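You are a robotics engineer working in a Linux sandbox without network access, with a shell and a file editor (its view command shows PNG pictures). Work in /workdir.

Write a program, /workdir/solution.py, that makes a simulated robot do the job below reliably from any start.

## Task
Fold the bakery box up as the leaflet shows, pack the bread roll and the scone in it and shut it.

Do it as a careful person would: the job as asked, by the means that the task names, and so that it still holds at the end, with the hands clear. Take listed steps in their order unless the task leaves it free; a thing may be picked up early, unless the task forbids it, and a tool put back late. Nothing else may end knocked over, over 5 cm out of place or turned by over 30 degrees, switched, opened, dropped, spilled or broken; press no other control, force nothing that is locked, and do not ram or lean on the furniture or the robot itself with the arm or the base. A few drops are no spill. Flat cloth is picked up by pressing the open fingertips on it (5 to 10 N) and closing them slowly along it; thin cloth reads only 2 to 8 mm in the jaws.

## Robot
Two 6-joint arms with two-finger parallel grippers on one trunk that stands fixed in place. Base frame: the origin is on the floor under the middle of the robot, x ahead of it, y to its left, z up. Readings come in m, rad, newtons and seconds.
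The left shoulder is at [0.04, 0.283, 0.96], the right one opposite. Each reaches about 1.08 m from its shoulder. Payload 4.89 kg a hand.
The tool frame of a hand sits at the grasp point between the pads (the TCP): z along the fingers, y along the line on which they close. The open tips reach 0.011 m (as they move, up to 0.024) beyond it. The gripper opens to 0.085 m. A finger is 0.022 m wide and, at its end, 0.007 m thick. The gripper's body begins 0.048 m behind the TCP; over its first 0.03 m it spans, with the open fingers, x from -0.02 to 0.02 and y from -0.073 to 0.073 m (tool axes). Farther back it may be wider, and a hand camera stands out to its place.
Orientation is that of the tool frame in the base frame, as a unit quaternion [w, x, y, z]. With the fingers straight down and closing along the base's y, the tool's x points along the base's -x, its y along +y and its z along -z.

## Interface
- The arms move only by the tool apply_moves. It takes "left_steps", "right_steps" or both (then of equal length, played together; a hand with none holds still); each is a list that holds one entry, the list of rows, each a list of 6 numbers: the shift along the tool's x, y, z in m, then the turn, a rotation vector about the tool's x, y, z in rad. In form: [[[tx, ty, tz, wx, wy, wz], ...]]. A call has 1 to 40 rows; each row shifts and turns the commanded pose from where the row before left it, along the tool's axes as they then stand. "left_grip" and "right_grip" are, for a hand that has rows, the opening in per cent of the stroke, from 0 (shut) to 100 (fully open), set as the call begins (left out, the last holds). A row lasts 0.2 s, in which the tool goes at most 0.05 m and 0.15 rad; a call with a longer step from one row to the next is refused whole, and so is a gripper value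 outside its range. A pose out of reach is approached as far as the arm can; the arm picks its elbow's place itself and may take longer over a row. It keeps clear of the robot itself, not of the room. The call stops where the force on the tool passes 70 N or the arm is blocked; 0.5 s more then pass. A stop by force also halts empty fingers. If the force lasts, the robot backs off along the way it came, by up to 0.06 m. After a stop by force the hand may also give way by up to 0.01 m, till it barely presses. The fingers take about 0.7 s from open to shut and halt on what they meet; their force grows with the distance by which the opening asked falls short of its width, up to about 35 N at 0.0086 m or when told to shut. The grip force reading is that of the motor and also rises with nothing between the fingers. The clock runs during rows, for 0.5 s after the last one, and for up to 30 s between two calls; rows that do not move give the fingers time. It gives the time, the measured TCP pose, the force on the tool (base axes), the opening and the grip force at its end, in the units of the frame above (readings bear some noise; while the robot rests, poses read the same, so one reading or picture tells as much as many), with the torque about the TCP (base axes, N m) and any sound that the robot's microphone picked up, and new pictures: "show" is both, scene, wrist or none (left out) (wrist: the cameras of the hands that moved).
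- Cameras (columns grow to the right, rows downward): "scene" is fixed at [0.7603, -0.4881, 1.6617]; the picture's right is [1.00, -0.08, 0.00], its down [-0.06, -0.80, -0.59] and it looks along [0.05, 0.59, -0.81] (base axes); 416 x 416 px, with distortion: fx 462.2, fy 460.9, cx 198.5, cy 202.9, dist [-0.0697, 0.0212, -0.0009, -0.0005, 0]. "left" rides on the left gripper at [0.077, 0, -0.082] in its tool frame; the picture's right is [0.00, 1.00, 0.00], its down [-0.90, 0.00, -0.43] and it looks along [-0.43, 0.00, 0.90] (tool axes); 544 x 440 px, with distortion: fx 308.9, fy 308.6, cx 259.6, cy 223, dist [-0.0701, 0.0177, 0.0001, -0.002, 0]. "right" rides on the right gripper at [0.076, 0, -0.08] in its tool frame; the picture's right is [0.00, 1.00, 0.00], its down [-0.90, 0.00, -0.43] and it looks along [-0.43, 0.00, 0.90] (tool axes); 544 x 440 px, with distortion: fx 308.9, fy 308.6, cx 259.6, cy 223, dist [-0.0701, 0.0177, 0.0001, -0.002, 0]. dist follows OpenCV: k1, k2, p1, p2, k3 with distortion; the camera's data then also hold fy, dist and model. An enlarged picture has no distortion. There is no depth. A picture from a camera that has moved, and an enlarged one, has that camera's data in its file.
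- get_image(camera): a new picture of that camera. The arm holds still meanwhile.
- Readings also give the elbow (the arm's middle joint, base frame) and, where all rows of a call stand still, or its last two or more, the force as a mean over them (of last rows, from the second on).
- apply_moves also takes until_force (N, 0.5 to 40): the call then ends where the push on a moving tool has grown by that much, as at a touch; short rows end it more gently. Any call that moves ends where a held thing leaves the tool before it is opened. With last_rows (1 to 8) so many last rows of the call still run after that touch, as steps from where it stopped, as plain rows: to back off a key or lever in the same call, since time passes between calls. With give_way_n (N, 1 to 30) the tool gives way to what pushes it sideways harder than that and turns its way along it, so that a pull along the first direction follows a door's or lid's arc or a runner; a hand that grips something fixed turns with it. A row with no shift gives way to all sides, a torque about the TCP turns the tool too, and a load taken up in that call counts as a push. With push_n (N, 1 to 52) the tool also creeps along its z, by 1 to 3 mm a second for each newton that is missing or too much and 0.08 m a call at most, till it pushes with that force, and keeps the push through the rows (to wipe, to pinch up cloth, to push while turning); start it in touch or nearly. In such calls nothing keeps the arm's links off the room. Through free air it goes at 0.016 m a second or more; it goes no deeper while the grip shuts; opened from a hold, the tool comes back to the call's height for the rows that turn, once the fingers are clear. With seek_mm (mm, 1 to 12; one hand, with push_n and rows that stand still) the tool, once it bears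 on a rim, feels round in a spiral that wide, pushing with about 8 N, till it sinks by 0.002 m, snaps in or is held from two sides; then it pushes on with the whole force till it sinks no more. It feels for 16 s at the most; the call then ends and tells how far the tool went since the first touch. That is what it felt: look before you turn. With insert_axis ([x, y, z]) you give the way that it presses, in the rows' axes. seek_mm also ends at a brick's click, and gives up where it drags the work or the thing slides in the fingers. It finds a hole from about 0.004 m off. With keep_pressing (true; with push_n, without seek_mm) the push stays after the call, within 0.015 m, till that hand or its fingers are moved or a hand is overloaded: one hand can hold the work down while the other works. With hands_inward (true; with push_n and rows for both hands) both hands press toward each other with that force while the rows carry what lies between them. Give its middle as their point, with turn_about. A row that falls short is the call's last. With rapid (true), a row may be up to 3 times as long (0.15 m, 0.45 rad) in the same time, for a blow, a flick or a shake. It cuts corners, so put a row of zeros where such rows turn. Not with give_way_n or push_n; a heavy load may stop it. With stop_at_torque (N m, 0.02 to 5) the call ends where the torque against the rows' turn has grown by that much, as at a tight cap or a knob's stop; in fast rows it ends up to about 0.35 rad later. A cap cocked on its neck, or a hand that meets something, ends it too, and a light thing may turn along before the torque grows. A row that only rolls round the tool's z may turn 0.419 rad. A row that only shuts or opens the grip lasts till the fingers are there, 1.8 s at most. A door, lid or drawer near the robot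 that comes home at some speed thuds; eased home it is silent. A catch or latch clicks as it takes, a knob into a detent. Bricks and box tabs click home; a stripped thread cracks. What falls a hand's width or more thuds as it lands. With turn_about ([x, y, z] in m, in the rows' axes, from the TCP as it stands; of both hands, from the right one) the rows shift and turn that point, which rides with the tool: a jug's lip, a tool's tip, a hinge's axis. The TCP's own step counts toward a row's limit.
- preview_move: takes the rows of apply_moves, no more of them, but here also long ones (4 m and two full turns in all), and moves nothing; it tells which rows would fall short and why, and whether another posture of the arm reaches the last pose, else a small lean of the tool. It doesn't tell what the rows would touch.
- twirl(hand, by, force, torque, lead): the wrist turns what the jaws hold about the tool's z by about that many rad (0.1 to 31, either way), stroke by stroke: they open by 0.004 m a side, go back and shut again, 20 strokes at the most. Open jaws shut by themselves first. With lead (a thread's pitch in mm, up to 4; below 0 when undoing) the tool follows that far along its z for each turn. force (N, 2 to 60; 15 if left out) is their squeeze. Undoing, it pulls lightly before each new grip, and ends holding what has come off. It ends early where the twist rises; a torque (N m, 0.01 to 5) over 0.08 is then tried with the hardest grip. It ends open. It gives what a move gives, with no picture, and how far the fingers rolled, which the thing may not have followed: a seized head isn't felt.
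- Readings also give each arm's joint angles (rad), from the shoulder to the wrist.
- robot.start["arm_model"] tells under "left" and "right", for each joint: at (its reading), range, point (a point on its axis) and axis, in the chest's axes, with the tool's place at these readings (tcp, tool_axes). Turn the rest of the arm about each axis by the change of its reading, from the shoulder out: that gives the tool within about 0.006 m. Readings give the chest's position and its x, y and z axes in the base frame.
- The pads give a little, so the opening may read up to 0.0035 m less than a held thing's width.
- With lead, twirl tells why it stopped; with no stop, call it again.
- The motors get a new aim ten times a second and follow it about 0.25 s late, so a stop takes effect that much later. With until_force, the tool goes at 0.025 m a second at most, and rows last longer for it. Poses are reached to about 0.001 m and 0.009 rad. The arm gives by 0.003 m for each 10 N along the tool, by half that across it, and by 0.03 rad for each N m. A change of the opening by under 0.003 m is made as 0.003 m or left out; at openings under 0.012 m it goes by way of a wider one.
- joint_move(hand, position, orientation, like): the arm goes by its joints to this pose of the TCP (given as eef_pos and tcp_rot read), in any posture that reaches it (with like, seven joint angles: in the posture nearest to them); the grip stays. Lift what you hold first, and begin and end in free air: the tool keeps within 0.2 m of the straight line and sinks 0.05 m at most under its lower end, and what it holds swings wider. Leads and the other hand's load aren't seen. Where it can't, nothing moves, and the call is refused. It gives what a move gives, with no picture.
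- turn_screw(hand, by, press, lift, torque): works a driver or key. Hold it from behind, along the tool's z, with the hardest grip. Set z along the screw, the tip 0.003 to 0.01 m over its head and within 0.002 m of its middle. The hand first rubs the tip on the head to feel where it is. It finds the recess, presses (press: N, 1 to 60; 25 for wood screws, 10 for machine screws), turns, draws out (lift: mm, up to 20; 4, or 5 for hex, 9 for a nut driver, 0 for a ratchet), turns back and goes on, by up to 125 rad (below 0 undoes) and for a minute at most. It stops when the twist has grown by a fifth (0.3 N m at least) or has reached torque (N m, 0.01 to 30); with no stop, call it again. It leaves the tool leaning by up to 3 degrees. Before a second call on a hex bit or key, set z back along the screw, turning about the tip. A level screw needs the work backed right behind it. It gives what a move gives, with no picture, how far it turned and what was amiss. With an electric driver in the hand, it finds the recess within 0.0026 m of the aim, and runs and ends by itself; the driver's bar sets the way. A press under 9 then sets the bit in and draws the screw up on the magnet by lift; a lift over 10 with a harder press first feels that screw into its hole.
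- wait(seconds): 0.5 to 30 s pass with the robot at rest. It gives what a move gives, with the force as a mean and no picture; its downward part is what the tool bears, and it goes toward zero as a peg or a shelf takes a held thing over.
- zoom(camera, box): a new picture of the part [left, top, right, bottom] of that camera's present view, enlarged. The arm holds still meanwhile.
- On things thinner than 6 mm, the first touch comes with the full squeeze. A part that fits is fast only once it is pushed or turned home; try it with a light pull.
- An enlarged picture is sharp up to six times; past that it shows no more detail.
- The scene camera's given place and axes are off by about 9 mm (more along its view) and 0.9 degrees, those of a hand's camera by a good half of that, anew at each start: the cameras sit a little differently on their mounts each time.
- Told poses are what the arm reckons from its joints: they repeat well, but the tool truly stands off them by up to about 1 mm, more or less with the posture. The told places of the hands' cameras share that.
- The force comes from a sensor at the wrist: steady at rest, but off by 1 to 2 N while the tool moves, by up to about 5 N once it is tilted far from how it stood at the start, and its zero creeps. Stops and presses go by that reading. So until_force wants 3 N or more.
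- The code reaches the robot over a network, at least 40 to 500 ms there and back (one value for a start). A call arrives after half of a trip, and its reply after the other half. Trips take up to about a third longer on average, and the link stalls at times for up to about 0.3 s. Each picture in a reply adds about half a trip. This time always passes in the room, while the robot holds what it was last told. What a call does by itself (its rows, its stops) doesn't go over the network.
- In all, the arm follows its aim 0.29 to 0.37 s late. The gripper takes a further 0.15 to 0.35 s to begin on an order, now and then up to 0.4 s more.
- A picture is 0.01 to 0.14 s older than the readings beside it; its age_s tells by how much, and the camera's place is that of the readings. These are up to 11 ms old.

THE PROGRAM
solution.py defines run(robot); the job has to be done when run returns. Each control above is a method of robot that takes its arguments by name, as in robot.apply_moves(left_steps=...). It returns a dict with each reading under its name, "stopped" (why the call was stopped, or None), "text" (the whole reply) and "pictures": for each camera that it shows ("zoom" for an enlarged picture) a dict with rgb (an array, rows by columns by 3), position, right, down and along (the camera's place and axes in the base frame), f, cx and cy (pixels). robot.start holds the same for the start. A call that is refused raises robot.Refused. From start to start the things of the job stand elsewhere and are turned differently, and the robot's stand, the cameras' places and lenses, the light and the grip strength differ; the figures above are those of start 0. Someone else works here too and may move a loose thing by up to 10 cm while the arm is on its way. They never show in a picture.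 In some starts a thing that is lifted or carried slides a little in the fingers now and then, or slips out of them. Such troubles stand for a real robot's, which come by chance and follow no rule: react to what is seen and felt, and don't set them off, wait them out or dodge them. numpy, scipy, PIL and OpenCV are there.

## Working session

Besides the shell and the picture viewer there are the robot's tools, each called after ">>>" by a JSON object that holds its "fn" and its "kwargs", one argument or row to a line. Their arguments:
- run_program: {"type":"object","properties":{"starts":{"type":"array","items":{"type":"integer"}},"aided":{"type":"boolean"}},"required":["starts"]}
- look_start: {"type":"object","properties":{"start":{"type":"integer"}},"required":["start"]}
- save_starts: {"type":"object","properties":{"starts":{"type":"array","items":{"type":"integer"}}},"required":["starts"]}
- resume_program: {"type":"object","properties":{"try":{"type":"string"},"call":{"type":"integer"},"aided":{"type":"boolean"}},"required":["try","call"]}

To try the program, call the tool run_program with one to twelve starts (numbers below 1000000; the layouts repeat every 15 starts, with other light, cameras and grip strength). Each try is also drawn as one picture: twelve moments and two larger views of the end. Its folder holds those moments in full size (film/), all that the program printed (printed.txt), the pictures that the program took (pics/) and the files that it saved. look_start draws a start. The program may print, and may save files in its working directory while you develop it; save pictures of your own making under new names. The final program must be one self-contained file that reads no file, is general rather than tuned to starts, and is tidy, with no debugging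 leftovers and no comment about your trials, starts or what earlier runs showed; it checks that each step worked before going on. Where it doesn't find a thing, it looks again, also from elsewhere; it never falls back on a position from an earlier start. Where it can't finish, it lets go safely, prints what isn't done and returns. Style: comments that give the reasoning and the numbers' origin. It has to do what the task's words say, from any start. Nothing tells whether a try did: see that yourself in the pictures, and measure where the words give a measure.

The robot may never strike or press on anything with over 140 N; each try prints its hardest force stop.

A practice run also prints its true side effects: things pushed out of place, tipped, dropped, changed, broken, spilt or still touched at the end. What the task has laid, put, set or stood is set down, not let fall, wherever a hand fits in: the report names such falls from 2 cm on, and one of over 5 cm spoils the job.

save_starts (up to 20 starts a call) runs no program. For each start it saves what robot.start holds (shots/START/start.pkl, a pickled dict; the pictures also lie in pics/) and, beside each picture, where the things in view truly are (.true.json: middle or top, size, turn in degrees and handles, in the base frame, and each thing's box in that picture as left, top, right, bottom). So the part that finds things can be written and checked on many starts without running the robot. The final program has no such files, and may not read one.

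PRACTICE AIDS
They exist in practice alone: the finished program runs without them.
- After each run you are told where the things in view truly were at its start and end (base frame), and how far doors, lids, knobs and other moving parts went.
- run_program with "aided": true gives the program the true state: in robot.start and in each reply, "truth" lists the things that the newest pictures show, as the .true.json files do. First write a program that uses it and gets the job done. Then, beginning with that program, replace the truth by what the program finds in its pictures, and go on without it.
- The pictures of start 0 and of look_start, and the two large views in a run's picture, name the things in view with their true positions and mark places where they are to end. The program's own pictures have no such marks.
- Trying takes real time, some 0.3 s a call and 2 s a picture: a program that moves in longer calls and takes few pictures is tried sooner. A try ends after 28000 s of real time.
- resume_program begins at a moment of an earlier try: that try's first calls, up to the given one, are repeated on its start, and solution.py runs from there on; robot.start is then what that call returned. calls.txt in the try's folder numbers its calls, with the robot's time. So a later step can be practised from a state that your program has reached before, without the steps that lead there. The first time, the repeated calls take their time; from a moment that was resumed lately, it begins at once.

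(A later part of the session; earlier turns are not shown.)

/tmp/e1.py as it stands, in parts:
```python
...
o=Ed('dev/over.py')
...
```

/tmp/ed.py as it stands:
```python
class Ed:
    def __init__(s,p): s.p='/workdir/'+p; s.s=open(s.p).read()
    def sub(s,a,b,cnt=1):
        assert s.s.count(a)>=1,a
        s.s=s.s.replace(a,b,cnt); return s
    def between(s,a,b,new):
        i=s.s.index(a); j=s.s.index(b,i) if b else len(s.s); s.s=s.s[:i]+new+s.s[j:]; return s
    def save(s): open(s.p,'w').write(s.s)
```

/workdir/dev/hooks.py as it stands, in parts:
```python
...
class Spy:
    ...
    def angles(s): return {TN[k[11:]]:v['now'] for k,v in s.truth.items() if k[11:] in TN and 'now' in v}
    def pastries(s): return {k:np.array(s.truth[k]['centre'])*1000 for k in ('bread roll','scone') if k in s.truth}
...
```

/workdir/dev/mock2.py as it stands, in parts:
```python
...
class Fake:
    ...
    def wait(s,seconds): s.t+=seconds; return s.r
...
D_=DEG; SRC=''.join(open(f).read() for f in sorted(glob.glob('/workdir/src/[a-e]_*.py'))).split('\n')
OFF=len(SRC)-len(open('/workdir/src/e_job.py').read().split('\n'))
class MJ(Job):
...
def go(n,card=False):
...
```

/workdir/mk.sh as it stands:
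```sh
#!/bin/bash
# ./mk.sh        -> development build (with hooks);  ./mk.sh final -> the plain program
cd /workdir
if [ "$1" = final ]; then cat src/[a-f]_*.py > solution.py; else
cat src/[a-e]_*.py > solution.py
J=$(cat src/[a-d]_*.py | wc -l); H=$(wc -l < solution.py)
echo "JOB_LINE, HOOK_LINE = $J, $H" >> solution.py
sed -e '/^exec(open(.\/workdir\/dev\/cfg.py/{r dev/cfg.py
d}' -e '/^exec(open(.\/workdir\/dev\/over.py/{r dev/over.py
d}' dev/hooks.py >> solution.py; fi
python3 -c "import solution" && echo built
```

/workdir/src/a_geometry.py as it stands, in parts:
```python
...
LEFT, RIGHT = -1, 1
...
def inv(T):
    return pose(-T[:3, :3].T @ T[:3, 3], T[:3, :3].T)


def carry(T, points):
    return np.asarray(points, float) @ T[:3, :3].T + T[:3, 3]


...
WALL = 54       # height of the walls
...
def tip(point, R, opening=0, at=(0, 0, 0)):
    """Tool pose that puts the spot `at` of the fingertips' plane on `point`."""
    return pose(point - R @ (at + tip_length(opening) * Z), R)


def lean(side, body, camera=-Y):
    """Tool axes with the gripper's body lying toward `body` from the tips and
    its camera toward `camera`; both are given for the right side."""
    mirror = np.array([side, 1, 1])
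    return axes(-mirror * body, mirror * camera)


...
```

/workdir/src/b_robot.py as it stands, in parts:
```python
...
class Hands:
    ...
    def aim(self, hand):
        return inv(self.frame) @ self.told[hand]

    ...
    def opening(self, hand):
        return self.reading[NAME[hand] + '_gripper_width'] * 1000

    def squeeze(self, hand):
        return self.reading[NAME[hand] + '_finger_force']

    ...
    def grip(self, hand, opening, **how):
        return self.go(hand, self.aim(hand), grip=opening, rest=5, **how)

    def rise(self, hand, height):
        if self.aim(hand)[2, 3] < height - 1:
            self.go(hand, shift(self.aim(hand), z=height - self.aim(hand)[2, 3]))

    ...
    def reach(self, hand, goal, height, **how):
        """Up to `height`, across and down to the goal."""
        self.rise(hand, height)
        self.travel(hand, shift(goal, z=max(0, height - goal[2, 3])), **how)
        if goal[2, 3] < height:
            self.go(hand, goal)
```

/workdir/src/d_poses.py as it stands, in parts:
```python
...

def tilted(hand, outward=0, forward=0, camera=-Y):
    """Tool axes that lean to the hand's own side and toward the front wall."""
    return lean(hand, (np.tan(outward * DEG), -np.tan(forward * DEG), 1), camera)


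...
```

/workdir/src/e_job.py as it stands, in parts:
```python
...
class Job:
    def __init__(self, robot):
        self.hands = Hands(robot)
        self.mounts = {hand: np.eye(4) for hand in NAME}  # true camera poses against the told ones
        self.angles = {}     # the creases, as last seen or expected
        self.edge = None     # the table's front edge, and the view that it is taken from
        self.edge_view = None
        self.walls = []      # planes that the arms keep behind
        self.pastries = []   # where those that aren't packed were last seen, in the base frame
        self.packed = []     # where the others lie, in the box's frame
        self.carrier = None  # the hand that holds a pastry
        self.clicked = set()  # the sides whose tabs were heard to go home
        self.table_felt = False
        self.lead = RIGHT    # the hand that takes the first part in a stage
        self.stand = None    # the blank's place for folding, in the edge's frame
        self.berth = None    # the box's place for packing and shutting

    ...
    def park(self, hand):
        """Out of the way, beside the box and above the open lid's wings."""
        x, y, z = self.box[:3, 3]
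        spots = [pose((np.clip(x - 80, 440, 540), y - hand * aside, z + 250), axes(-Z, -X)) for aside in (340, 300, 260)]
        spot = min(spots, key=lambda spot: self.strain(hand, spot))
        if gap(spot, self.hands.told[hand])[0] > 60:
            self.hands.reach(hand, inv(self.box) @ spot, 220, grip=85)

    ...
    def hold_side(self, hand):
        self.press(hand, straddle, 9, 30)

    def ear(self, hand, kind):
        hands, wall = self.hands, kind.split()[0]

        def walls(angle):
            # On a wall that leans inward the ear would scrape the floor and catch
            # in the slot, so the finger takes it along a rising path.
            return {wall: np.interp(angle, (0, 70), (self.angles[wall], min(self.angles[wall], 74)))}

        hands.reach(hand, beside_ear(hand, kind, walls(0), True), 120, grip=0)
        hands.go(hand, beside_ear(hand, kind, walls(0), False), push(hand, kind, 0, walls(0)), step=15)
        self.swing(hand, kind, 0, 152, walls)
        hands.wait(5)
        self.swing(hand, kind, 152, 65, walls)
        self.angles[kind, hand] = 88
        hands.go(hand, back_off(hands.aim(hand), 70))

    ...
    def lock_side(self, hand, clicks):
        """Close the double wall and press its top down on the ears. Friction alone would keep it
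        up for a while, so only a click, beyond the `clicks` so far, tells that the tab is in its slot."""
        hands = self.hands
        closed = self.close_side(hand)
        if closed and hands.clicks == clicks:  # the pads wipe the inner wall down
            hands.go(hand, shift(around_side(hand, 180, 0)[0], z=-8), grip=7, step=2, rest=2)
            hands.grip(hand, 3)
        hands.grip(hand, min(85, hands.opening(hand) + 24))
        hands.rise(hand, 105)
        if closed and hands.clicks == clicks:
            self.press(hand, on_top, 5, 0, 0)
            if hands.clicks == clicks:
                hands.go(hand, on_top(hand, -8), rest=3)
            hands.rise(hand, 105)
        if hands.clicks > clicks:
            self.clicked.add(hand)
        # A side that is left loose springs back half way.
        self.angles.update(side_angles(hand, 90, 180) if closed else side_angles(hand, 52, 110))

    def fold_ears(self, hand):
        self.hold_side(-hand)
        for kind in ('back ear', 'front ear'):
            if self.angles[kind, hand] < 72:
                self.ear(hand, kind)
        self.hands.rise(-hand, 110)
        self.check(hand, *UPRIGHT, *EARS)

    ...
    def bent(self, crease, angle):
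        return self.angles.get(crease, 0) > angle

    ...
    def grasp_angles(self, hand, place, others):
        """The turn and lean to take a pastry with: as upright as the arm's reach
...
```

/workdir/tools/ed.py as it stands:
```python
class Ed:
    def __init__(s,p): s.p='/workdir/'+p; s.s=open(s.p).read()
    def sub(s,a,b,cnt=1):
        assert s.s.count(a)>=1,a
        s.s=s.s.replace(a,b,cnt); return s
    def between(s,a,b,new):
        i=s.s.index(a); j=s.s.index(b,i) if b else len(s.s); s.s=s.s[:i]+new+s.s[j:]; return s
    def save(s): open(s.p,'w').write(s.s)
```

```bash
cd /workdir && cat > /tmp/t15.py <<'E'
import sys,glob,re
for run in sys.argv[1:]:
  for d in sorted(glob.glob('/workdir/runs/%s_start*'%run)):
    L=open(d+'/trace.txt').read().splitlines(); o=[]
    for i,l in enumerate(L):
        if re.search(r'>ear:\d+>swing',l) and ' wait ' in L[i+1]:
            m=re.search(r" ([LR])\[(\S+) (\S+) (\S+)\] F\[([^\]]*?)\] w0",l)
            if not m: continue
            w='F' if float(m[3])<0 else 'B'; e=m[1].lower()+w.lower()+'e'
            g=lambda l,k:(re.search(r'[ |]%s(-?\d+)'%k,l.split('|')[1]) or [0,'.'])[1]
            o.append('%s %s>%s>%s>%s e%s'%(e,g(L[i-2],w),g(L[i-1],w),g(l,w),g(L[i+3],w),g(l,e)))
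    print(d[-3:],' | '.join(o))
E
python3 /tmp/t15.py 050 054
```

```text
121 rbe 82>82>73>70 e149 | rfe 86>86>79>77 e153 | lbe 70>76>72>71 e151 | lfe 77>79>80>77 e153
123 rbe 83>83>75>73 e149 | rfe 86>86>78>76 e155 | lbe 73>80>75>73 e144 | lfe 76>76>78>76 e156
124 rbe 83>83>71>71 e150 | rfe 86>86>79>78 e152 | lbe 71>78>71>70 e149 | lfe 78>79>80>77 e152
125 rbe 82>82>73>72 e149 | rfe 86>86>78>78 e154 | lbe 72>78>74>72 e151 | lfe 78>78>80>77 e153
126 rbe 82>82>72>71 e148 | rfe 86>86>79>77 e153 | lbe 71>79>73>72 e149 | lfe 77>78>79>78 e154
128 rbe 81>82>73>71 e148 | rfe 86>86>77>76 e156 | lbe 71>77>72>71 e147 | lfe 76>76>79>78 e151
129 rbe 82>82>73>72 e146 | rfe 87>87>77>76 e156 | lbe 72>79>74>72 e148 | lfe 76>76>78>77 e155
130 rbe 83>83>73>71 e148 | rfe 87>87>78>76 e154 | lbe 71>80>74>72 e148 | lfe 76>76>77>77 e157
132 rbe 83>83>73>71 e152 | rfe 88>88>77>76 e158 | lbe 71>80>74>72 e150 | lfe 76>80>80>78 e154
133 rbe 83>83>73>71 e148 | rfe 87>87>80>77 e150 | lbe 71>79>73>71 e149 | lfe 77>79>78>77 e153
135 rbe 84>84>72>71 e152 | rfe 87>87>79>78 e152 | lbe 71>80>74>72 e149 | lfe 78>80>80>78 e154
136 rbe 84>84>73>72 e150 | rfe 87>87>77>76 e157 | lbe 72>80>75>72 e149 | lfe 76>76>78>77 e156
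137 rbe 81>81>73>72 e150 | rfe 86>86>79>77 e154 | lbe 72>77>72>71 e147 | lfe 77>79>80>77 e153
138 rbe 82>82>73>71 e149 | rfe 86>86>77>76 e156 | lbe 71>79>72>71 e149 | lfe 76>76>79>77 e155
139 rbe 83>83>71>70 e152 | rfe 87>87>77>76 e157 | lbe 70>79>73>71 e149 | lfe 76>78>79>77 e153
140 rbe 83>83>75>72 e150 | rfe 87>87>75>75 e158 | lbe 72>80>73>72 e147 | lfe 75>77>79>77 e155
141 rbe 82>82>72>71 e149 | rfe 86>86>78>77 e155 | lbe 71>77>72>71 e149 | lfe 77>79>78>77 e153
142 rbe 83>83>72>70 e151 | rfe 87>87>81>78 e150 | lbe 70>80>73>71 e148 | lfe 78>78>78>77 e156
144 rbe 82>82>73>71 e150 | rfe 86>86>92>92 e94 | lbe 72>79>73>71 e148 | lfe 90>89>78>77 e152 | rfe 77>77>78>77 e153
145 rbe 83>83>73>72 e148 | rfe 86>86>78>76 e155 | lbe 72>78>72>71 e150 | lfe 76>80>80>78 e152
146 rbe 83>83>74>72 e150 | rfe 87>87>92>92 e94 | lbe 72>80>75>72 e149 | lfe 90>90>78>77 e157 | rfe 77>77>79>77 e152
149 rbe 83>83>73>72 e150 | rfe 87>87>78>77 e158 | lbe 72>80>73>72 e148 | lfe 77>78>78>77 e156
```

```bash
cd /workdir && python3 - <<'E'
import sys; sys.path.insert(0,'/workdir/tools')
from ed import Ed
e=Ed('src/d_poses.py')
e.sub("def tilted(hand,",'''def behind_front(hand, y):
    """The shut fingers inside the front wall, 10 mm below its top."""
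    return tip((hand * 45, y, WALL - 10), lean(hand, (0.35, -0.1, 0.93), X))


def tilted(hand,''')
e.save()
e=Ed('src/e_job.py')
e.sub("    def ear(self, hand, kind):",'''    def ease_front(self, hand):
        """A push on an ear tips its wall inward by some 7 degrees, and past square the ear
        catches in the floor's slot. Drawn out to 72 degrees, the front wall stays at 77."""
        self.hands.reach(hand, behind_front(hand, -34), 110, grip=0)
        self.hands.go(hand, behind_front(hand, -53), behind_front(hand, -42), step=5)
        self.angles['front'] = 77

    def ear(self, hand, kind):''')
e.sub("""        self.hold_side(-hand)
        for kind in ('back ear', 'front ear'):""","""        self.hold_side(-hand)
        if self.bent('front', 81):
            self.ease_front(hand)
        for kind in ('back ear', 'front ear'):""")
e.sub("""            # On a wall that leans inward the ear would scrape the floor and catch
            # in the slot, so the finger takes it along a rising path.""","""            # The finger takes the ear along a rising path, to keep it off the floor.""")
e.save()
E
./mk.sh; timeout 550 python3 dev/mock2.py 14c 2>&1 | grep -i 'ease\|==\|fold_ears\| ear' | cut -c1-250
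```

```text
built
== 14  [422.  13.] -92 1 [475.  13.] -90 1 t 775 calls 323
    ease_front  R>F -3:back+@473.371
    ear  R>rbe -4:back+@476.382 R>rfe -3:pad-@476.382 L>TABLE 4:pad+@476.381 L>lbe -4:pad-@476.382 L>lfe -3:pad+@476.382
    ear swing  R>rbe -4:pad+@476.383.311 R>rfe -4:pad+@476.383.311 L>lbe -4:pad+@476.383.311 L>TABLE 5:pad+@476.383.311 L>lfe -4:pad+@476.383.311
```

>>> {"fn": "resume_program", "kwargs": {
  "try": "054_start145",
  "call": 258,
  "aided": true
}}

```text
start 145: the program ran to its end; ended at 810 s after 115 calls; force stops 0; side effects: none; picture: runs/055_start145/film.png
truly, at the start (base frame, m): bakery box middle [0.539, 0.015, 0.741], turned -83.0 degrees; bread roll middle [0.648, -0.312, 0.768], turned 1.0 degrees; bakery box inside top [0.543, 0.016, 0.742], turned -83.0 degrees; scone middle [0.744, -0.31, 0.768], turned 1.0 degrees; bakery box left lid wing middle [0.684, 0.125, 0.741], turned to 0.0 degrees (shut 90.0, open 0.0); bakery box left back ear middle [0.604, 0.124, 0.741], turned to 0.0 degrees (shut 90.0, open 0.0); cooling board middle [0.696, -0.311, 0.745], turned -89.0 degrees; bakery box left inner wall middle [0.52, 0.18, 0.741], turned to -0.0 degrees (shut 90.0, open 0.0); bakery box left wall top middle [0.524, 0.152, 0.741], turned to -0.0 degrees (shut 90.0, open 0.0); bakery box left outer wall middle [0.527, 0.123, 0.741], turned to -0.0 degrees (shut 90.0, open 0.0); bakery box lid middle [0.693, 0.033, 0.741], turned to -0.0 degrees (shut 90.0, open 0.0); bakery box back wall middle [0.617, 0.024, 0.741], turned to -0.0 degrees (shut 90.0, open 0.0); bakery box tuck flap middle [0.766, 0.042, 0.741], turned to -0.0 degrees (shut 90.0, open 0.0); bakery box right inner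 wall middle [0.558, -0.149, 0.741], turned to -0.0 degrees (shut 90.0, open 0.0); bakery box left front ear middle [0.452, 0.107, 0.741], turned to -0.0 degrees (shut 90.0, open 0.0); bakery box right wall top middle [0.555, -0.121, 0.741], turned to -0.0 degrees (shut 90.0, open 0.0)
truly, at the end (base frame, m): bakery box middle [0.476, 0.018, 0.741], turned -88.0 degrees; bread roll middle [0.492, 0.043, 0.76], turned 3.0 degrees; bakery box inside top [0.48, 0.018, 0.742], turned -88.0 degrees; scone middle [0.473, -0.015, 0.76], turned 20.0 degrees; bakery box tuck flap middle [0.563, 0.02, 0.913], turned to 0.0 degrees (shut 90.0, open 0.0); bakery box lid middle [0.542, 0.02, 0.843], turned to -16.2 degrees (shut 90.0, open 0.0); bakery box right lid wing middle [0.545, -0.073, 0.844], turned to 0.0 degrees (shut 90.0, open 0.0); bakery box left lid wing middle [0.539, 0.112, 0.844], turned to 1.3 degrees (shut 90.0, open 0.0); bakery box right wall top middle [0.478, -0.061, 0.795], turned to 93.5 degrees (shut 90.0, open 0.0); bakery box left wall top middle [0.474, 0.097, 0.795], turned to 91.1 degrees (shut 90.0, open 0.0); bakery box back wall middle [0.527, 0.019, 0.768], turned to 89.5 degrees (shut 90.0, open 0.0); bakery box right back ear middle [0.508, -0.06, 0.767], turned to 89.4 degrees (shut 90.0, open 0.0); bakery box left back ear middle [0.503, 0.097, 0.767], turned to 89.4 degrees (shut 90.0, open 0.0); bakery box left inner wall middle [0.474, 0.094, 0.769], turned to 88.2 degrees (shut 90.0, open 0.0); bakery box right inner wall middle [0.478, -0.058, 0.768], turned to 85.7 degrees (shut 90.0, open 0.0); bakery box right outer wall middle [0.478, -0.063, 0.768], turned to 89.5 degrees (shut 90.0, open 0.0)
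truly, parts that move: bakery box left lid wing turns from 90 (shut) to 0 (open) degrees: 0 at the start, 0 to 1.4 on the way, 1.3 at the end; bakery box left back ear turns from 90 (shut) to 0 (open) degrees: 0 at the start, -18.8 to 149.9 on the way, 89.4 at the end; bakery box left inner wall turns from 90 (shut) to 0 (open) degrees: -0 at the start, -0.1 to 105.6 on the way, 88.2 at the end; bakery box left wall top turns from 90 (shut) to 0 (open) degrees: -0 at the start, -0 to 102.2 on the way, 91.1 at the end; bakery box left outer wall turns from 90 (shut) to 0 (open) degrees: -0 at the start, -0 to 90.4 on the way, 89.5 at the end; bakery box lid turns from 90 (shut) to 0 (open) degrees: -0 at the start, -34.7 to 0.8 on the way, -16.2 at the end; bakery box back wall turns from 90 (shut) to 0 (open) degrees: -0 at the start, -0.5 to 145.9 on the way, 89.5 at the end; bakery box tuck flap turns from 90 (shut) to 0 (open) degrees: -0 at the start, -0 to -0 on the way, 0 at the end
resumed True
again: pack the other pastry call 329 B90 F90 lid-15 | true B90 F89 lid-16 ri87
STOPPED t=810 B90 F89 lid-16 ri86 rt94
```

```bash
cd /workdir; grep -E 'nip|convey|steady|set_down|pick:5[56]' runs/055_start145/trace.txt | python3 -c "
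import sys,re
for l in sys.stdin:
    m=re.search(r'R\[(\S+) (\S+) (\S+)\] F\[(.*?)\] w(\S+)',l); p=l.split()
    if not m: continue
    if p[2]=='wait': print(m[5],end=' ')
    else: print('\n',p[0],p[2].split('>')[-1],'z'+m[3],m[5],'STOP' if 'STOP' in l else '',':',end=' ')
"
```

```text
 263 pick:554 z126 78.4/0.0  : 
 264 pick:554 z92 78.4/0.0  : 
 266 feel_down:258 z52 78.4/0.1  : 
 267 feel_down:260 z10 78.4/0.2 STOP : 
 268 feel_down:262 z9 78.4/0.7  : 
 269 pick:563 z22 78.4/0.0  : 
 270 pick:566 z16 60.4/0.0  : 
 271 nip:573 z15 52.8/1.9  : 52.8/2.3 52.8/2.3 52.8/1.9 52.8/2.1 
 276 nip:573 z14 51.6/3.6 STOP : 51.6/2.0 51.6/2.4 51.6/2.1 51.6/2.1 
 281 convey:587 z36 51.6/1.9  : 51.6/1.9 51.6/1.6 51.6/2.2 51.6/1.9 
 286 convey:587 z35 51.6/1.7  : 
 287 convey:587 z85 51.6/2.4  : 
 288 convey:587 z85 51.6/2.4  : 
 289 set_down:614 z12 51.6/1.6  : 
 290 set_down:615 z14 60.4/0.0  : 
 300 pick:554 z126 78.4/0.1  : 
 301 pick:554 z92 78.4/0.1  : 
 303 feel_down:258 z52 78.4/0.1  : 
 304 feel_down:260 z10 78.4/0.2 STOP : 
 305 feel_down:262 z10 78.4/0.1  : 
 306 pick:563 z21 78.4/0.0  : 
 307 pick:566 z16 60.4/0.0  : 
 308 nip:573 z15 54.4/0.0  : 54.4/0.1 54.4/0.1 54.4/0.0 54.4/0.1 
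 313 nip:573 z15 49.6/1.4  : 49.6/1.0 49.6/1.5 49.6/1.2 49.6/1.4 
 318 convey:587 z25 52.4/0.0 STOP : 52.4/0.1 52.4/0.4 52.4/0.0 52.4/0.0 
 323 set_down:614 z13 50.4/0.4  : 
 324 set_down:615 z15 60.4/0.1  : 
 335 pick:554 z129 85.2/0.0  : 
 336 pick:554 z126 78.4/0.1  : 
 337 pick:554 z92 78.4/0.1  : 
 339 feel_down:258 z52 78.4/0.2  : 
 340 feel_down:260 z9 78.4/0.1 STOP : 
 341 feel_down:262 z9 78.4/0.5  : 
 342 pick:563 z22 78.4/0.0  : 
 343 pick:566 z16 60.4/0.1  : 
 344 nip:573 z15 54.4/0.0  : 54.4/0.1 54.4/0.1 54.4/0.0 54.4/0.0 
 349 nip:573 z14 51.6/0.9  : 51.6/0.6 51.6/0.7 51.6/0.3 51.6/1.1 
 354 nip:573 z14 47.2/2.2  : 47.2/1.7 47.2/2.8 47.2/2.2 47.2/1.8 
 359 convey:587 z35 47.2/1.6  : 47.2/1.9 47.2/1.3 47.2/0.9 47.2/1.6 
 364 convey:587 z35 47.2/1.0  : 
 365 convey:587 z83 47.2/1.3  : 
 366 convey:587 z83 47.2/1.5  : 
 367 set_down:614 z13 47.2/1.1 STOP : 
 368 set_down:615 z15 60.0/0.1  : 
```

```bash
cd /workdir && cat > dev/cfg.py <<'E'
LAST=10
def probe(J,S):
    H=J.hands; h=RIGHT; J.park(LEFT); J.park(h)
    def st(): return '%.1f/%.1f'%(H.opening(h),H.squeeze(h))
    for name in ('scone','bread roll'):
        place=carry(inv(J.box),S.pastries()[name]); turn,fw=J.grasp_angles(h,place,[carry(inv(J.box),p) for k,p in S.pastries().items() if k!=name])
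        over=partial(holding,place,turn=turn,forward=fw); H.reach(h,over(85),140,grip=78); H.go(h,over(15),step=10)
        for seq in ([53.9,50.8,None,None,None],[53.9,50.8,'m',None,None],[53.9,50.8,None,None],[53.9,50.8,'m',None],[50.8,None,None],[50.8,None,None],[55.5,52.4,49.3,None,None],[55.5,52.4,None,None])+(([47.7,None,None],[47.7,None,None],[49,None,None]) if name=='scone' else ()):
            if name!='scone' and 49.3 in seq: continue
            H.grip(h,60); o=''
            for g in seq:
                if g=='m': g=H.opening(h)
                H.go(h,H.aim(h),grip=g,rest=5); a=st(); H.wait(1); o+=' %s>%s,%s'%('-' if g is None else '%.1f'%g,a,st())
            print(name[0],o)
        H.grip(h,78); H.rise(h,140)
    raise KeyboardInterrupt
RESUMES={600:('054/145',probe)}
E
./mk.sh
```

```text
built
```

>>> {"fn": "resume_program", "kwargs": {
  "try": "054_start145",
  "call": 258,
  "aided": true
}}

```text
start 145: the program ran to its end; ended at 944 s after 172 calls; force stops 0; side effects: none; picture: runs/056_start145/film.png
truly, at the start (base frame, m): bakery box middle [0.539, 0.015, 0.741], turned -83.0 degrees; bread roll middle [0.648, -0.312, 0.768], turned 1.0 degrees; bakery box inside top [0.543, 0.016, 0.742], turned -83.0 degrees; scone middle [0.744, -0.31, 0.768], turned 1.0 degrees; bakery box left lid wing middle [0.684, 0.125, 0.741], turned to 0.0 degrees (shut 90.0, open 0.0); bakery box left back ear middle [0.604, 0.124, 0.741], turned to 0.0 degrees (shut 90.0, open 0.0); cooling board middle [0.696, -0.311, 0.745], turned -89.0 degrees; bakery box left inner wall middle [0.52, 0.18, 0.741], turned to -0.0 degrees (shut 90.0, open 0.0); bakery box left wall top middle [0.524, 0.152, 0.741], turned to -0.0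 degrees (shut 90.0, open 0.0); bakery box left outer wall middle [0.527, 0.123, 0.741], turned to -0.0 degrees (shut 90.0, open 0.0); bakery box lid middle [0.693, 0.033, 0.741], turned to -0.0 degrees (shut 90.0, open 0.0); bakery box back wall middle [0.617, 0.024, 0.741], turned to -0.0 degrees (shut 90.0, open 0.0); bakery box tuck flap middle [0.766, 0.042, 0.741], turned to -0.0 degrees (shut 90.0, open 0.0); bakery box right inner wall middle [0.558, -0.149, 0.741], turned to -0.0 degrees (shut 90.0, open 0.0); bakery box left front ear middle [0.452, 0.107, 0.741], turned to -0.0 degrees (shut 90.0, open 0.0); bakery box right wall top middle [0.555, -0.121, 0.741], turned to -0.0 degrees (shut 90.0, open 0.0)
truly, at the end (base frame, m): bakery box middle [0.476, 0.018, 0.741], turned -89.0 degrees; bread roll middle [0.649, -0.313, 0.768], turned 2.0 degrees; bakery box inside top [0.48, 0.019, 0.742], turned -89.0 degrees; scone middle [0.748, -0.31, 0.768], turned -1.0 degrees; cooling board middle [0.697, -0.311, 0.745], turned -89.0 degrees; bakery box left lid wing middle [0.539, 0.113, 0.844], turned to 1.3 degrees (shut 90.0, open 0.0); bakery box right inner wall middle [0.478, -0.057, 0.769], turned to 87.4 degrees (shut 90.0, open 0.0); bakery box left wall top middle [0.474, 0.097, 0.795], turned to 91.1 degrees (shut 90.0, open 0.0); bakery box left outer wall middle [0.474, 0.099, 0.768], turned to 89.5 degrees (shut 90.0, open 0.0); bakery box lid middle [0.542, 0.02, 0.843], turned to -16.1 degrees (shut 90.0, open 0.0); bakery box back wall middle [0.527, 0.02, 0.768], turned to 89.5 degrees (shut 90.0, open 0.0); bakery box front wall middle [0.425, 0.017, 0.768], turned to 89.3 degrees (shut 90.0, open 0.0)
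truly, parts that move: bakery box left lid wing turns from 90 (shut) to 0 (open) degrees: 0 at the start, 0 to 1.3 on the way, 1.3 at the end; bakery box left back ear turns from 90 (shut) to 0 (open) degrees: 0 at the start, 0 to 0 on the way, 0 at the end; bakery box left inner wall turns from 90 (shut) to 0 (open) degrees: -0 at the start, -0 to 88.2 on the way, 88.2 at the end; bakery box left wall top turns from 90 (shut) to 0 (open) degrees: -0 at the start, -0 to 91.1 on the way, 91.1 at the end; bakery box left outer wall turns from 90 (shut) to 0 (open) degrees: -0 at the start, -0 to 89.5 on the way, 89.5 at the end; bakery box lid turns from 90 (shut) to 0 (open) degrees: -0 at the start, -16.1 to -0 on the way, -16.1 at the end; bakery box back wall turns from 90 (shut) to 0 (open) degrees: -0 at the start, -0 to 89.5 on the way, 89.5 at the end; bakery box tuck flap turns from 90 (shut) to 0 (open) degrees: -0 at the start, -0 to -0 on the way, 0 at the end
resumed True
s  53.9>54.4/0.0,54.4/0.1 50.8>49.6/1.0,49.6/1.2 ->49.6/1.5,49.6/0.6 ->49.6/1.4,49.6/1.0 ->49.6/0.7,49.6/1.0
s  53.9>54.4/0.1,54.4/0.1 50.8>50.8/0.9,50.8/0.4 50.8>50.8/0.8,50.8/0.3 ->50.8/0.0,50.8/0.2 ->50.8/1.2,50.8/1.1
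s  53.9>53.6/0.1,53.6/0.0 50.8>50.8/0.7,50.8/0.4 ->50.8/0.6,50.8/0.7 ->50.8/0.9,50.8/1.3
s  53.9>53.6/0.1,53.6/0.0 50.8>51.2/0.4,51.2/0.2 51.2>51.2/0.8,51.2/0.8 ->51.2/0.6,51.2/1.1
s  50.8>51.2/0.7,51.2/0.6 ->51.2/0.5,51.2/0.4 ->51.2/0.4,51.2/0.5
s  50.8>51.2/1.2,51.2/0.2 ->51.2/0.4,51.2/0.2 ->51.2/0.7,51.2/0.4
s  55.5>56.0/0.1,56.0/0.0 52.4>52.4/0.2,52.4/0.6 49.3>48.8/0.8,48.8/1.2 ->48.8/1.8,48.8/1.3 ->48.8/1.6,48.8/1.5
s  55.5>55.6/0.1,55.6/0.0 52.4>52.4/0.1,52.4/0.0 ->52.4/0.0,52.4/0.0 ->52.4/0.0,52.4/0.1
s  47.7>48.4/1.5,48.4/2.2 ->48.4/1.8,48.4/1.4 ->48.4/1.6,48.4/2.1
s  47.7>48.4/0.9,48.8/1.6 ->48.8/1.3,48.8/2.0 ->48.8/1.2,48.8/1.0
s  49.0>48.8/1.5,48.8/1.2 ->48.8/1.5,48.8/1.3 ->48.8/1.4,48.8/1.1
b  53.9>53.2/1.3,53.2/1.5 50.8>51.2/3.0,51.2/2.9 ->51.2/2.6,51.2/2.4 ->51.2/2.8,51.2/3.0 ->51.2/2.9,51.2/3.1
b  53.9>54.4/1.3,54.4/1.0 50.8>51.2/3.2,51.2/2.9 51.2>51.2/3.5,51.2/2.6 ->51.2/2.9,51.2/3.1 ->51.2/3.0,51.2/3.1
b  53.9>54.0/1.0,54.0/1.2 50.8>51.2/2.8,51.2/3.9 ->51.2/3.1,51.2/2.9 ->50.8/2.4,50.8/3.6
b  53.9>54.0/1.3,54.0/0.9 50.8>51.2/3.4,51.2/3.2 51.2>51.2/3.2,51.2/3.6 ->50.8/3.0,50.8/3.2
b  50.8>51.6/2.4,51.6/2.7 ->51.6/2.2,51.6/2.8 ->51.6/2.6,51.6/2.5
b  50.8>51.6/2.0,51.6/1.7 ->51.6/1.7,51.6/1.9 ->51.6/1.8,51.6/1.8
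b  55.5>56.0/0.0,56.0/0.0 52.4>53.2/1.5,53.2/0.5 ->53.2/1.5,53.2/1.5 ->53.2/0.9,53.2/0.9
STOPPED t=944 B90 F89 lid-16 ri87
```

```bash
cd /workdir; cat > /tmp/t16.py <<'E'
import sys,glob,re,pickle,numpy as np
for run in sys.argv[1:]:
  for d in sorted(glob.glob('/workdir/runs/%s_start*'%run)):
    try: L=open(d+'/trace.txt').read().splitlines()
    except: continue
    prev=None;o=[];pb=None
    for l in L:
        if not l[0].isdigit(): continue
        m=re.findall(r'(-?\d+) (-?\d+) (\d{3});',l)
        if len(m)==2:
            P=np.array(m,float)
            if prev is not None and np.abs(P-prev).max()>8 and not re.search('convey|set_down|bring_over|carry',l): o.append('P@%s %s %s'%(l.split()[0],l.split()[2][-30:],(P-prev).tolist()))
            prev=P
        m=re.search(r'\((-?[\d.]+) (-?[\d.]+) (-?[\d.]+) y(-?[\d.]+)\)',l)
        if m:
            B=np.array(m.groups(),float)
            if pb is not None and np.abs(B[:2]).max()>np.abs(pb[:2]).max()+14 and not re.search('drag:(250|24[0-9])|survey|back_wall',l.split()[2]): o.append('B@%s %s %s'%(l.split()[0],l.split()[2][-30:],B.tolist()))
            pb=B
    if o: print(run,d[-3:],' | '.join(o)[:400])
E
python3 /tmp/t16.py 054 | head -20; echo; python3 /tmp/t16.py 050 | grep -o '^.\{8\}\|P@[^|]*' | tr '\n' ' ' | cut -c1-1500
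```

```text
054 135 P@344 794>fold_wing:652>hold_lid:645 [[-31.0, -2.0, 0.0], [-3.0, -2.0, 0.0]] | B@344 794>fold_wing:652>hold_lid:645 [-8.5, -24.9, -0.1, -8.1] | P@345 794>fold_wing:652>hold_lid:647 [[31.0, 6.0, 0.0], [8.0, 5.0, 0.0]]
054 136 P@339 794>fold_wing:652>hold_lid:645 [[-25.0, -5.0, 0.0], [-8.0, -1.0, 0.0]] | B@339 794>fold_wing:652>hold_lid:645 [4.1, -26.0, -0.1, 6.2] | P@340 794>fold_wing:652>hold_lid:647 [[22.0, 4.0, 5.0], [18.0, 1.0, 7.0]]
054 137 P@324 794>fold_wing:652>hold_lid:645 [[-19.0, -2.0, 0.0], [0.0, 0.0, 0.0]] | B@324 794>fold_wing:652>hold_lid:645 [5.8, -22.9, -0.2, 5.6] | P@325 794>fold_wing:652>hold_lid:647 [[24.0, 11.0, 0.0], [13.0, 8.0, 0.0]]
054 138 P@329 794>fold_wing:652>hold_lid:645 [[-19.0, 0.0, 0.0], [-5.0, 1.0, 0.0]] | B@329 794>fold_wing:652>hold_lid:645 [4.3, -21.3, -0.1, 7.2] | P@330 794>fold_wing:652>hold_lid:647 [[21.0, 6.0, 3.0], [28.0, 2.0, 3.0]]
054 139 P@341 794>fold_wing:652>hold_lid:645 [[-13.0, -1.0, 0.0], [-3.0, 0.0, 1.0]] | B@341 794>fold_wing:652>hold_lid:645 [-6.3, -22.1, -0.3, -6.4] | P@342 794>fold_wing:652>hold_lid:647 [[29.0, 11.0, 0.0], [8.0, -5.0, -1.0]]
054 140 P@335 794>fold_wing:652>hold_lid:645 [[-10.0, -3.0, 0.0], [-16.0, -1.0, 0.0]] | B@335 794>fold_wing:652>hold_lid:645 [5.8, -21.9, -1.1, 5.7] | P@336 794>fold_wing:652>hold_lid:647 [[16.0, 4.0, 0.0], [22.0, 6.0, 0.0]]
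054 142 P@329 794>fold_wing:652>hold_lid:645 [[-14.0, 1.0, 0.0], [-7.0, 0.0, 1.0]] | B@329 794>fold_wing:652>hold_lid:645 [-4.1, -20.6, -0.6, -8.1] | P@330 794>fold_wing:652>hold_lid:647 [[22.0, -9.0, 0.0], [4.0, -12.0, -1.0]]
054 144 B@120 old_ears:466>ear:377>swing:311 [-19.1, -1.6, -0.2, -4.7] | P@357 794>fold_wing:652>hold_lid:645 [[-20.0, -2.0, 0.0], [-18.0, -5.0, 0.0]] | B@357 794>fold_wing:652>hold_lid:645 [5.7, -21.1, -0.2, 6.8] | P@358 794>fold_wing:652>hold_lid:647 [[15.0, 8.0, 0.0], [16.0, 4.0, 0.0]]
054 145 P@413 794>fold_wing:652>hold_lid:645 [[-25.0, -5.0, 0.0], [-5.0, -2.0, 0.0]] | B@413 794>fold_wing:652>hold_lid:645 [5.3, -24.2, -0.6, 5.7] | P@414 794>fold_wing:652>hold_lid:647 [[26.0, 6.0, 3.0], [25.0, 6.0, 3.0]]
054 146 B@122 old_ears:466>ear:377>swing:311 [-19.6, -1.1, -0.3, -4.0] | P@361 794>fold_wing:652>hold_lid:645 [[-18.0, -2.0, 0.0], [-5.0, -1.0, 0.0]] | B@361 794>fold_wing:652>hold_lid:645 [5.1, -22.5, -0.3, 5.5] | P@362 794>fold_wing:652>hold_lid:647 [[23.0, 4.0, 2.0], [27.0, 1.0, 2.0]]
054 149 P@331 794>fold_wing:652>hold_lid:645 [[-23.0, -1.0, 0.0], [-17.0, -4.0, 0.0]] | B@331 794>fold_wing:652>hold_lid:645 [4.1, -20.3, -0.3, 5.3] | P@332 794>fold_wing:652>hold_lid:647 [[24.0, 11.0, 0.0], [9.0, 9.0, 0.0]]

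050 121  P@300 expr>:770>attempt:748>pack:582 [[0.0, 0.0, 0.0], [0.0, 0.0, 63.0]]  P@301 eck:137>look_at_box:47>look:40 [[0.0, 0.0, 0.0], [0.0, 0.0, 109.0]]  P@302 eck:137>look_at_box:47>look:40 [[0.0, 0.0, 0.0], [ 050 123  P@310 748>fold_wing:606>hold_lid:599 [[-28.0, 0.0, 0.0], [-1.0, -1.0, 0.0]]  P@311 748>fold_wing:606>hold_lid:601 [[23.0, 4.0, 5.0], [19.0, 3.0, 5. 050 124  P@363 748>fold_wing:606>hold_lid:599 [[-22.0, -3.0, 0.0], [-8.0, -1.0, 0.0]]  050 125  P@327 748>fold_wing:606>hold_lid:599 [[-15.0, -4.0, 0.0], [-5.0, 1.0, 1.0]]  P@328 748>fold_wing:606>hold_lid:601 [[5.0, 6.0, 0.0], [17.0, 5. 050 126  P@318 eck:137>look_at_box:47>look:40 [[0.0, 0.0, 0.0], [0.0, 0.0, 110.0]]  P@319 eck:137>look_at_box:47>look:40 [[-4.0, 9.0, 0.0], [-37.0, 10 050 128  P@316 748>fold_wing:606>hold_lid:599 [[-27.0, -5.0, 0.0], [-7.0, -2.0, 0.0]]  P@317 748>fold_wing:606>hold_lid:601 [[27.0, 2.0, 1.0], [14.0, 1.0, 3 050 129  P@327 748>fold_wing:606>hold_lid:599 [[-28.0, -4.0, 0.0], [-9.0, -2.0, 0.0]]  P@328 748>fold_wing:606>hold_lid:601 [[30.0, 8.0, 0.0], [19.0,  050 130  050 132  P@312 748>fold_wing:606>hold_lid:601 [[11.0, 3.0, 0.0], [16.0, 3.0, 0.0]] 050 133  P@312 748>fold_wing:606>hold_lid:599 [[-13.0, -5.0, 0.0], [-15.0, -3.0, 0.0]]  
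```

```bash
cd /workdir && python3 - <<'E'
import sys; sys.path.insert(0,'/workdir/tools')
from ed import Ed
e=Ed('src/e_job.py')
e.sub("""        if hands.clicks > clicks:
            self.clicked.add(hand)""","""        self.closings[hand] += closed
        if hands.clicks > clicks or self.closings[hand] > 2:  # pressed home three times, it has no click left
            self.clicked.add(hand)""")
e.sub("""        self.clicked = set()  # the sides whose tabs were heard to go home
""","""        self.clicked = set()  # the sides whose tabs have gone home
        self.closings = Counter()  # how often each side has been pinched shut
""")
e.save()
E
cat > dev/cfg.py <<'E'
LAST=99
RESUMES={600:('054/145',None)}
E
./mk.sh; python3 -m pyflakes --version 2>/dev/null
```

```text
built
```

>>> {"fn": "run_program", "kwargs": {
  "starts": [150,151,152,153,154,155,156,158,159,161,162,163],
  "aided": true
}}

```text
start 150: the program ran to its end; ended at 1112 s after 437 calls; force stops 0; side effects: none; picture: runs/057_start150/film.png
truly, at the start (base frame, m): bakery box middle [0.77, 0.078, 0.741], turned -53.0 degrees; bread roll middle [1.024, -0.138, 0.768], turned 108.0 degrees; bakery box inside top [0.773, 0.08, 0.742], turned -53.0 degrees; scone middle [0.994, -0.047, 0.768], turned 108.0 degrees; bakery box left inner wall middle [0.67, 0.21, 0.741], turned to -0.0 degrees (shut 90.0, open 0.0); bakery box left wall top middle [0.687, 0.187, 0.741], turned to -0.0 degrees (shut 90.0, open 0.0); bakery box left outer wall middle [0.705, 0.164, 0.741], turned to -0.0 degrees (shut 90.0, open 0.0); bakery box left front ear middle [0.648, 0.112, 0.741], turned to -0.0 degrees (shut 90.0, open 0.0); bakery box left back ear middle [0.77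, 0.204, 0.741], turned to 0.0 degrees (shut 90.0, open 0.0); bakery box front wall middle [0.708, 0.031, 0.741], turned to 0.0 degrees (shut 90.0, open 0.0); bakery box right front ear middle [0.77, -0.048, 0.741], turned to -0.0 degrees (shut 90.0, open 0.0); bakery box left lid wing middle [0.838, 0.246, 0.741], turned to 0.0 degrees (shut 90.0, open 0.0); bakery box back wall middle [0.832, 0.125, 0.741], turned to -0.0 degrees (shut 90.0, open 0.0); bakery box lid middle [0.893, 0.172, 0.741], turned to -0.0 degrees (shut 90.0, open 0.0); bakery box right wall top middle [0.853, -0.031, 0.741], turned to -0.0 degrees (shut 90.0, open 0.0); bakery box right outer wall middle [0.835, -0.008, 0.741], turned to -0.0 degrees (shut 90.0, open 0.0)
truly, at the end (base frame, m): bakery box left wall top middle [0.629, 0.192, 0.795], turned to 90.1 degrees (shut 90.0, open 0.0); bakery box left outer wall middle [0.628, 0.194, 0.768], turned to 89.5 degrees (shut 90.0, open 0.0); bakery box left inner wall middle [0.63, 0.189, 0.769], turned to 89.1 degrees (shut 90.0, open 0.0); bakery box left lid wing middle [0.632, 0.184, 0.773], turned to 94.4 degrees (shut 90.0, open 0.0); bakery box right front ear middle [0.671, 0.037, 0.767], turned to 89.4 degrees (shut 90.0, open 0.0); bakery box right wall top middle [0.698, 0.05, 0.795], turned to 90.0 degrees (shut 90.0, open 0.0); bakery box right outer wall middle [0.699, 0.048, 0.768], turned to 89.5 degrees (shut 90.0, open 0.0); bakery box right lid wing middle [0.694, 0.055, 0.773], turned to 91.0 degrees (shut 90.0, open 0.0); bakery box right inner wall middle [0.696, 0.052, 0.769], turned to 89.2 degrees (shut 90.0, open 0.0); bakery box front wall middle [0.617, 0.098, 0.768], turned to 89.2 degrees (shut 90.0, open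 0.0); bakery box tuck flap middle [0.619, 0.099, 0.767], turned to 88.5 degrees (shut 90.0, open 0.0); bakery box lid middle [0.663, 0.121, 0.793], turned to 91.0 degrees (shut 90.0, open 0.0); bakery box back wall middle [0.709, 0.143, 0.768], turned to 91.2 degrees (shut 90.0, open 0.0)
truly, parts that move: bakery box left inner wall turns from 90 (shut) to 0 (open) degrees: -0 at the start, -0.4 to 106.4 on the way, 89.1 at the end; bakery box left wall top turns from 90 (shut) to 0 (open) degrees: -0 at the start, -0.3 to 101.7 on the way, 90.1 at the end; bakery box left outer wall turns from 90 (shut) to 0 (open) degrees: -0 at the start, -0 to 90.3 on the way, 89.5 at the end; bakery box left front ear turns from 90 (shut) to 0 (open) degrees: -0 at the start, -21.1 to 153.8 on the way, 89.4 at the end; bakery box left back ear turns from 90 (shut) to 0 (open) degrees: 0 at the start, -20 to 154.2 on the way, 89.5 at the end; bakery box front wall turns from 90 (shut) to 0 (open) degrees: 0 at the start, -0.7 to 146.7 on the way, 89.2 at the end; bakery box right front ear turns from 90 (shut) to 0 (open) degrees: -0 at the start, -21.1 to 150.4 on the way, 89.4 at the end; bakery box left lid wing turns from 90 (shut) to 0 (open) degrees: 0 at the start, 0 to 160.3 on the way, 94.4 at the end
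ALL DONE t=1112 B91 F89 flap88 lid91 lw94 rw91

start 151: the program ran to its end; ended at 1071 s after 410 calls; force stops 0; side effects: none; picture: runs/057_start151/film.png
truly, at the start (base frame, m): bakery box middle [0.695, 0.02, 0.741], turned -72.0 degrees; bread roll middle [0.788, -0.329, 0.768], turned 14.0 degrees; bakery box inside top [0.698, 0.021, 0.742], turned -72.0 degrees; scone middle [0.881, -0.305, 0.768], turned 14.0 degrees; bakery box left front ear middle [0.591, 0.091, 0.741], turned to -0.0 degrees (shut 90.0, open 0.0); bakery box left inner wall middle [0.642, 0.177, 0.741], turned to -0.0 degrees (shut 90.0, open 0.0); bakery box left wall top middle [0.651, 0.15, 0.741], turned to -0.0 degrees (shut 90.0, open 0.0); bakery box left outer wall middle [0.661, 0.122, 0.741], turned to -0.0 degrees (shut 90.0, open 0.0); bakery box front wall middle [0.621, -0.005, 0.741], turned to 0.0 degrees (shut 90.0, open 0.0); bakery box left back ear middle [0.735, 0.139, 0.741], turned to 0.0 degrees (shut 90.0, open 0.0); bakery box back wall middle [0.769, 0.044, 0.741], turned to -0.0 degrees (shut 90.0, open 0.0); cooling board middle [0.834, -0.317, 0.745], turned -76.0 degrees; bakery box left lid wing middle [0.814, 0.157, 0.741], turned to 0.0 degrees (shut 90.0, open 0.0); bakery box right front ear middle [0.654, -0.1, 0.741], turned to -0.0 degrees (shut 90.0, open 0.0); bakery box right inner wall middle [0.747, -0.138, 0.741], turned to -0.0 degrees (shut 90.0, open 0.0); bakery box right wall top middle [0.738, -0.111, 0.741], turned to -0.0 degrees (shut 90.0, open 0.0)
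truly, at the end (base frame, m): bakery box middle [0.636, 0.028, 0.741], turned -90.0 degrees; bread roll middle [0.655, 0.054, 0.76], turned 14.0 degrees; bakery box inside top [0.64, 0.028, 0.742], turned -90.0 degrees; scone middle [0.652, -0.001, 0.76], turned 37.0 degrees; bakery box right wall top middle [0.636, -0.05, 0.795], turned to 88.5 degrees (shut 90.0, open 0.0); bakery box left wall top middle [0.636, 0.107, 0.795], turned to 91.0 degrees (shut 90.0, open 0.0); bakery box right front ear middle [0.607, -0.05, 0.767], turned to 89.4 degrees (shut 90.0, open 0.0); bakery box left front ear middle [0.606, 0.107, 0.767], turned to 89.4 degrees (shut 90.0, open 0.0); bakery box right outer wall middle [0.636, -0.053, 0.768], turned to 89.5 degrees (shut 90.0, open 0.0); bakery box left outer wall middle [0.636, 0.11, 0.768], turned to 89.5 degrees (shut 90.0, open 0.0); bakery box right inner wall middle [0.636, -0.047, 0.769], turned to 90.7 degrees (shut 90.0, open 0.0); bakery box left lid wing middle [0.635, 0.101, 0.773], turned to 90.7 degrees (shut 90.0, open 0.0); bakery box left inner wall middle [0.636, 0.104, 0.769], turned to 88.3 degrees (shut 90.0, open 0.0); bakery box right lid wing middle [0.636, -0.042, 0.773], turned to 94.6 degrees (shut 90.0, open 0.0); cooling board middle [0.834, -0.317, 0.745], turned -76.0 degrees; bakery box lid middle [0.636, 0.028, 0.793], turned to 91.1 degrees (shut 90.0, open 0.0)
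truly, parts that move: bakery box left front ear turns from 90 (shut) to 0 (open) degrees: -0 at the start, -14.6 to 152.3 on the way, 89.4 at the end; bakery box left inner wall turns from 90 (shut) to 0 (open) degrees: -0 at the start, -0.1 to 106.8 on the way, 88.3 at the end; bakery box left wall top turns from 90 (shut) to 0 (open) degrees: -0 at the start, -0.1 to 102.6 on the way, 91 at the end; bakery box left outer wall turns from 90 (shut) to 0 (open) degrees: -0 at the start, -0 to 90.4 on the way, 89.5 at the end; bakery box front wall turns from 90 (shut) to 0 (open) degrees: 0 at the start, -0.2 to 145 on the way, 89.3 at the end; bakery box left back ear turns from 90 (shut) to 0 (open) degrees: 0 at the start, -21.4 to 148.7 on the way, 89.5 at the end; bakery box back wall turns from 90 (shut) to 0 (open) degrees: -0 at the start, -0.5 to 146.7 on the way, 91.2 at the end; bakery box left lid wing turns from 90 (shut) to 0 (open) degrees: 0 at the start, 0 to 154.6 on the way, 90.7 at the end
ALL DONE t=1071 B91 F89 flap88 lid91 lw91 rw95

start 152: the program ran to its end; ended at 994 s after 422 calls; force stops 0; side effects: none; picture: runs/057_start152/film.png
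truly, at the start (base frame, m): bakery box middle [0.682, -0.011, 0.741], turned -67.0 degrees; bread roll middle [0.763, -0.317, 0.768], turned -79.0 degrees; bakery box inside top [0.686, -0.009, 0.742], turned -67.0 degrees; scone middle [0.782, -0.411, 0.768], turned -79.0 degrees; bakery box left inner wall middle [0.618, 0.143, 0.741], turned to -0.0 degrees (shut 90.0, open 0.0); bakery box left wall top middle [0.629, 0.116, 0.741], turned to -0.0 degrees (shut 90.0, open 0.0); bakery box left outer wall middle [0.64, 0.089, 0.741], turned to -0.0 degrees (shut 90.0, open 0.0); bakery box left front ear middle [0.573, 0.053, 0.741], turned to -0.0 degrees (shut 90.0, open 0.0); bakery box left back ear middle [0.714, 0.112, 0.741], turned to 0.0 degrees (shut 90.0, open 0.0); bakery box left lid wing middle [0.791, 0.135, 0.741], turned to 0.0 degrees (shut 90.0, open 0.0); bakery box front wall middle [0.61, -0.04, 0.741], turned to 0.0 degrees (shut 90.0, open 0.0); bakery box back wall middle [0.754, 0.019, 0.741], turned to -0.0 degrees (shut 90.0, open 0.0); cooling board middle [0.772, -0.364, 0.745], turned -169.0 degrees; bakery box lid middle [0.825, 0.049, 0.741], turned to -0.0 degrees (shut 90.0, open 0.0); bakery box right front ear middle [0.65, -0.133, 0.741], turned to -0.0 degrees (shut 90.0, open 0.0); bakery box right outer wall middle [0.723, -0.11, 0.741], turned to -0.0 degrees (shut 90.0, open 0.0)
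truly, at the end (base frame, m): bakery box middle [0.622, -0.022, 0.741], turned -89.0 degrees; bread roll middle [0.643, 0.007, 0.76], turned -75.0 degrees; bakery box inside top [0.626, -0.022, 0.742], turned -89.0 degrees; scone middle [0.645, -0.047, 0.76], turned -56.0 degrees; bakery box right wall top middle [0.623, -0.101, 0.795], turned to 91.7 degrees (shut 90.0, open 0.0); bakery box left wall top middle [0.621, 0.056, 0.795], turned to 88.8 degrees (shut 90.0, open 0.0); cooling board middle [0.772, -0.364, 0.745], turned -169.0 degrees; bakery box left front ear middle [0.592, 0.056, 0.767], turned to 89.4 degrees (shut 90.0, open 0.0); bakery box right outer wall middle [0.623, -0.103, 0.768], turned to 89.5 degrees (shut 90.0, open 0.0); bakery box left outer wall middle [0.621, 0.059, 0.768], turned to 89.5 degrees (shut 90.0, open 0.0); bakery box right inner wall middle [0.623, -0.098, 0.769], turned to 87.5 degrees (shut 90.0, open 0.0); bakery box left inner wall middle [0.621, 0.053, 0.769], turned to 90.4 degrees (shut 90.0, open 0.0); bakery box right lid wing middle [0.622, -0.093, 0.773], turned to 94.4 degrees (shut 90.0, open 0.0); bakery box left lid wing middle [0.621, 0.049, 0.773], turned to 92.9 degrees (shut 90.0, open 0.0); bakery box lid middle [0.622, -0.022, 0.793], turned to 90.7 degrees (shut 90.0, open 0.0); bakery box front wall middle [0.571, -0.023, 0.768], turned to 89.1 degrees (shut 90.0, open 0.0)
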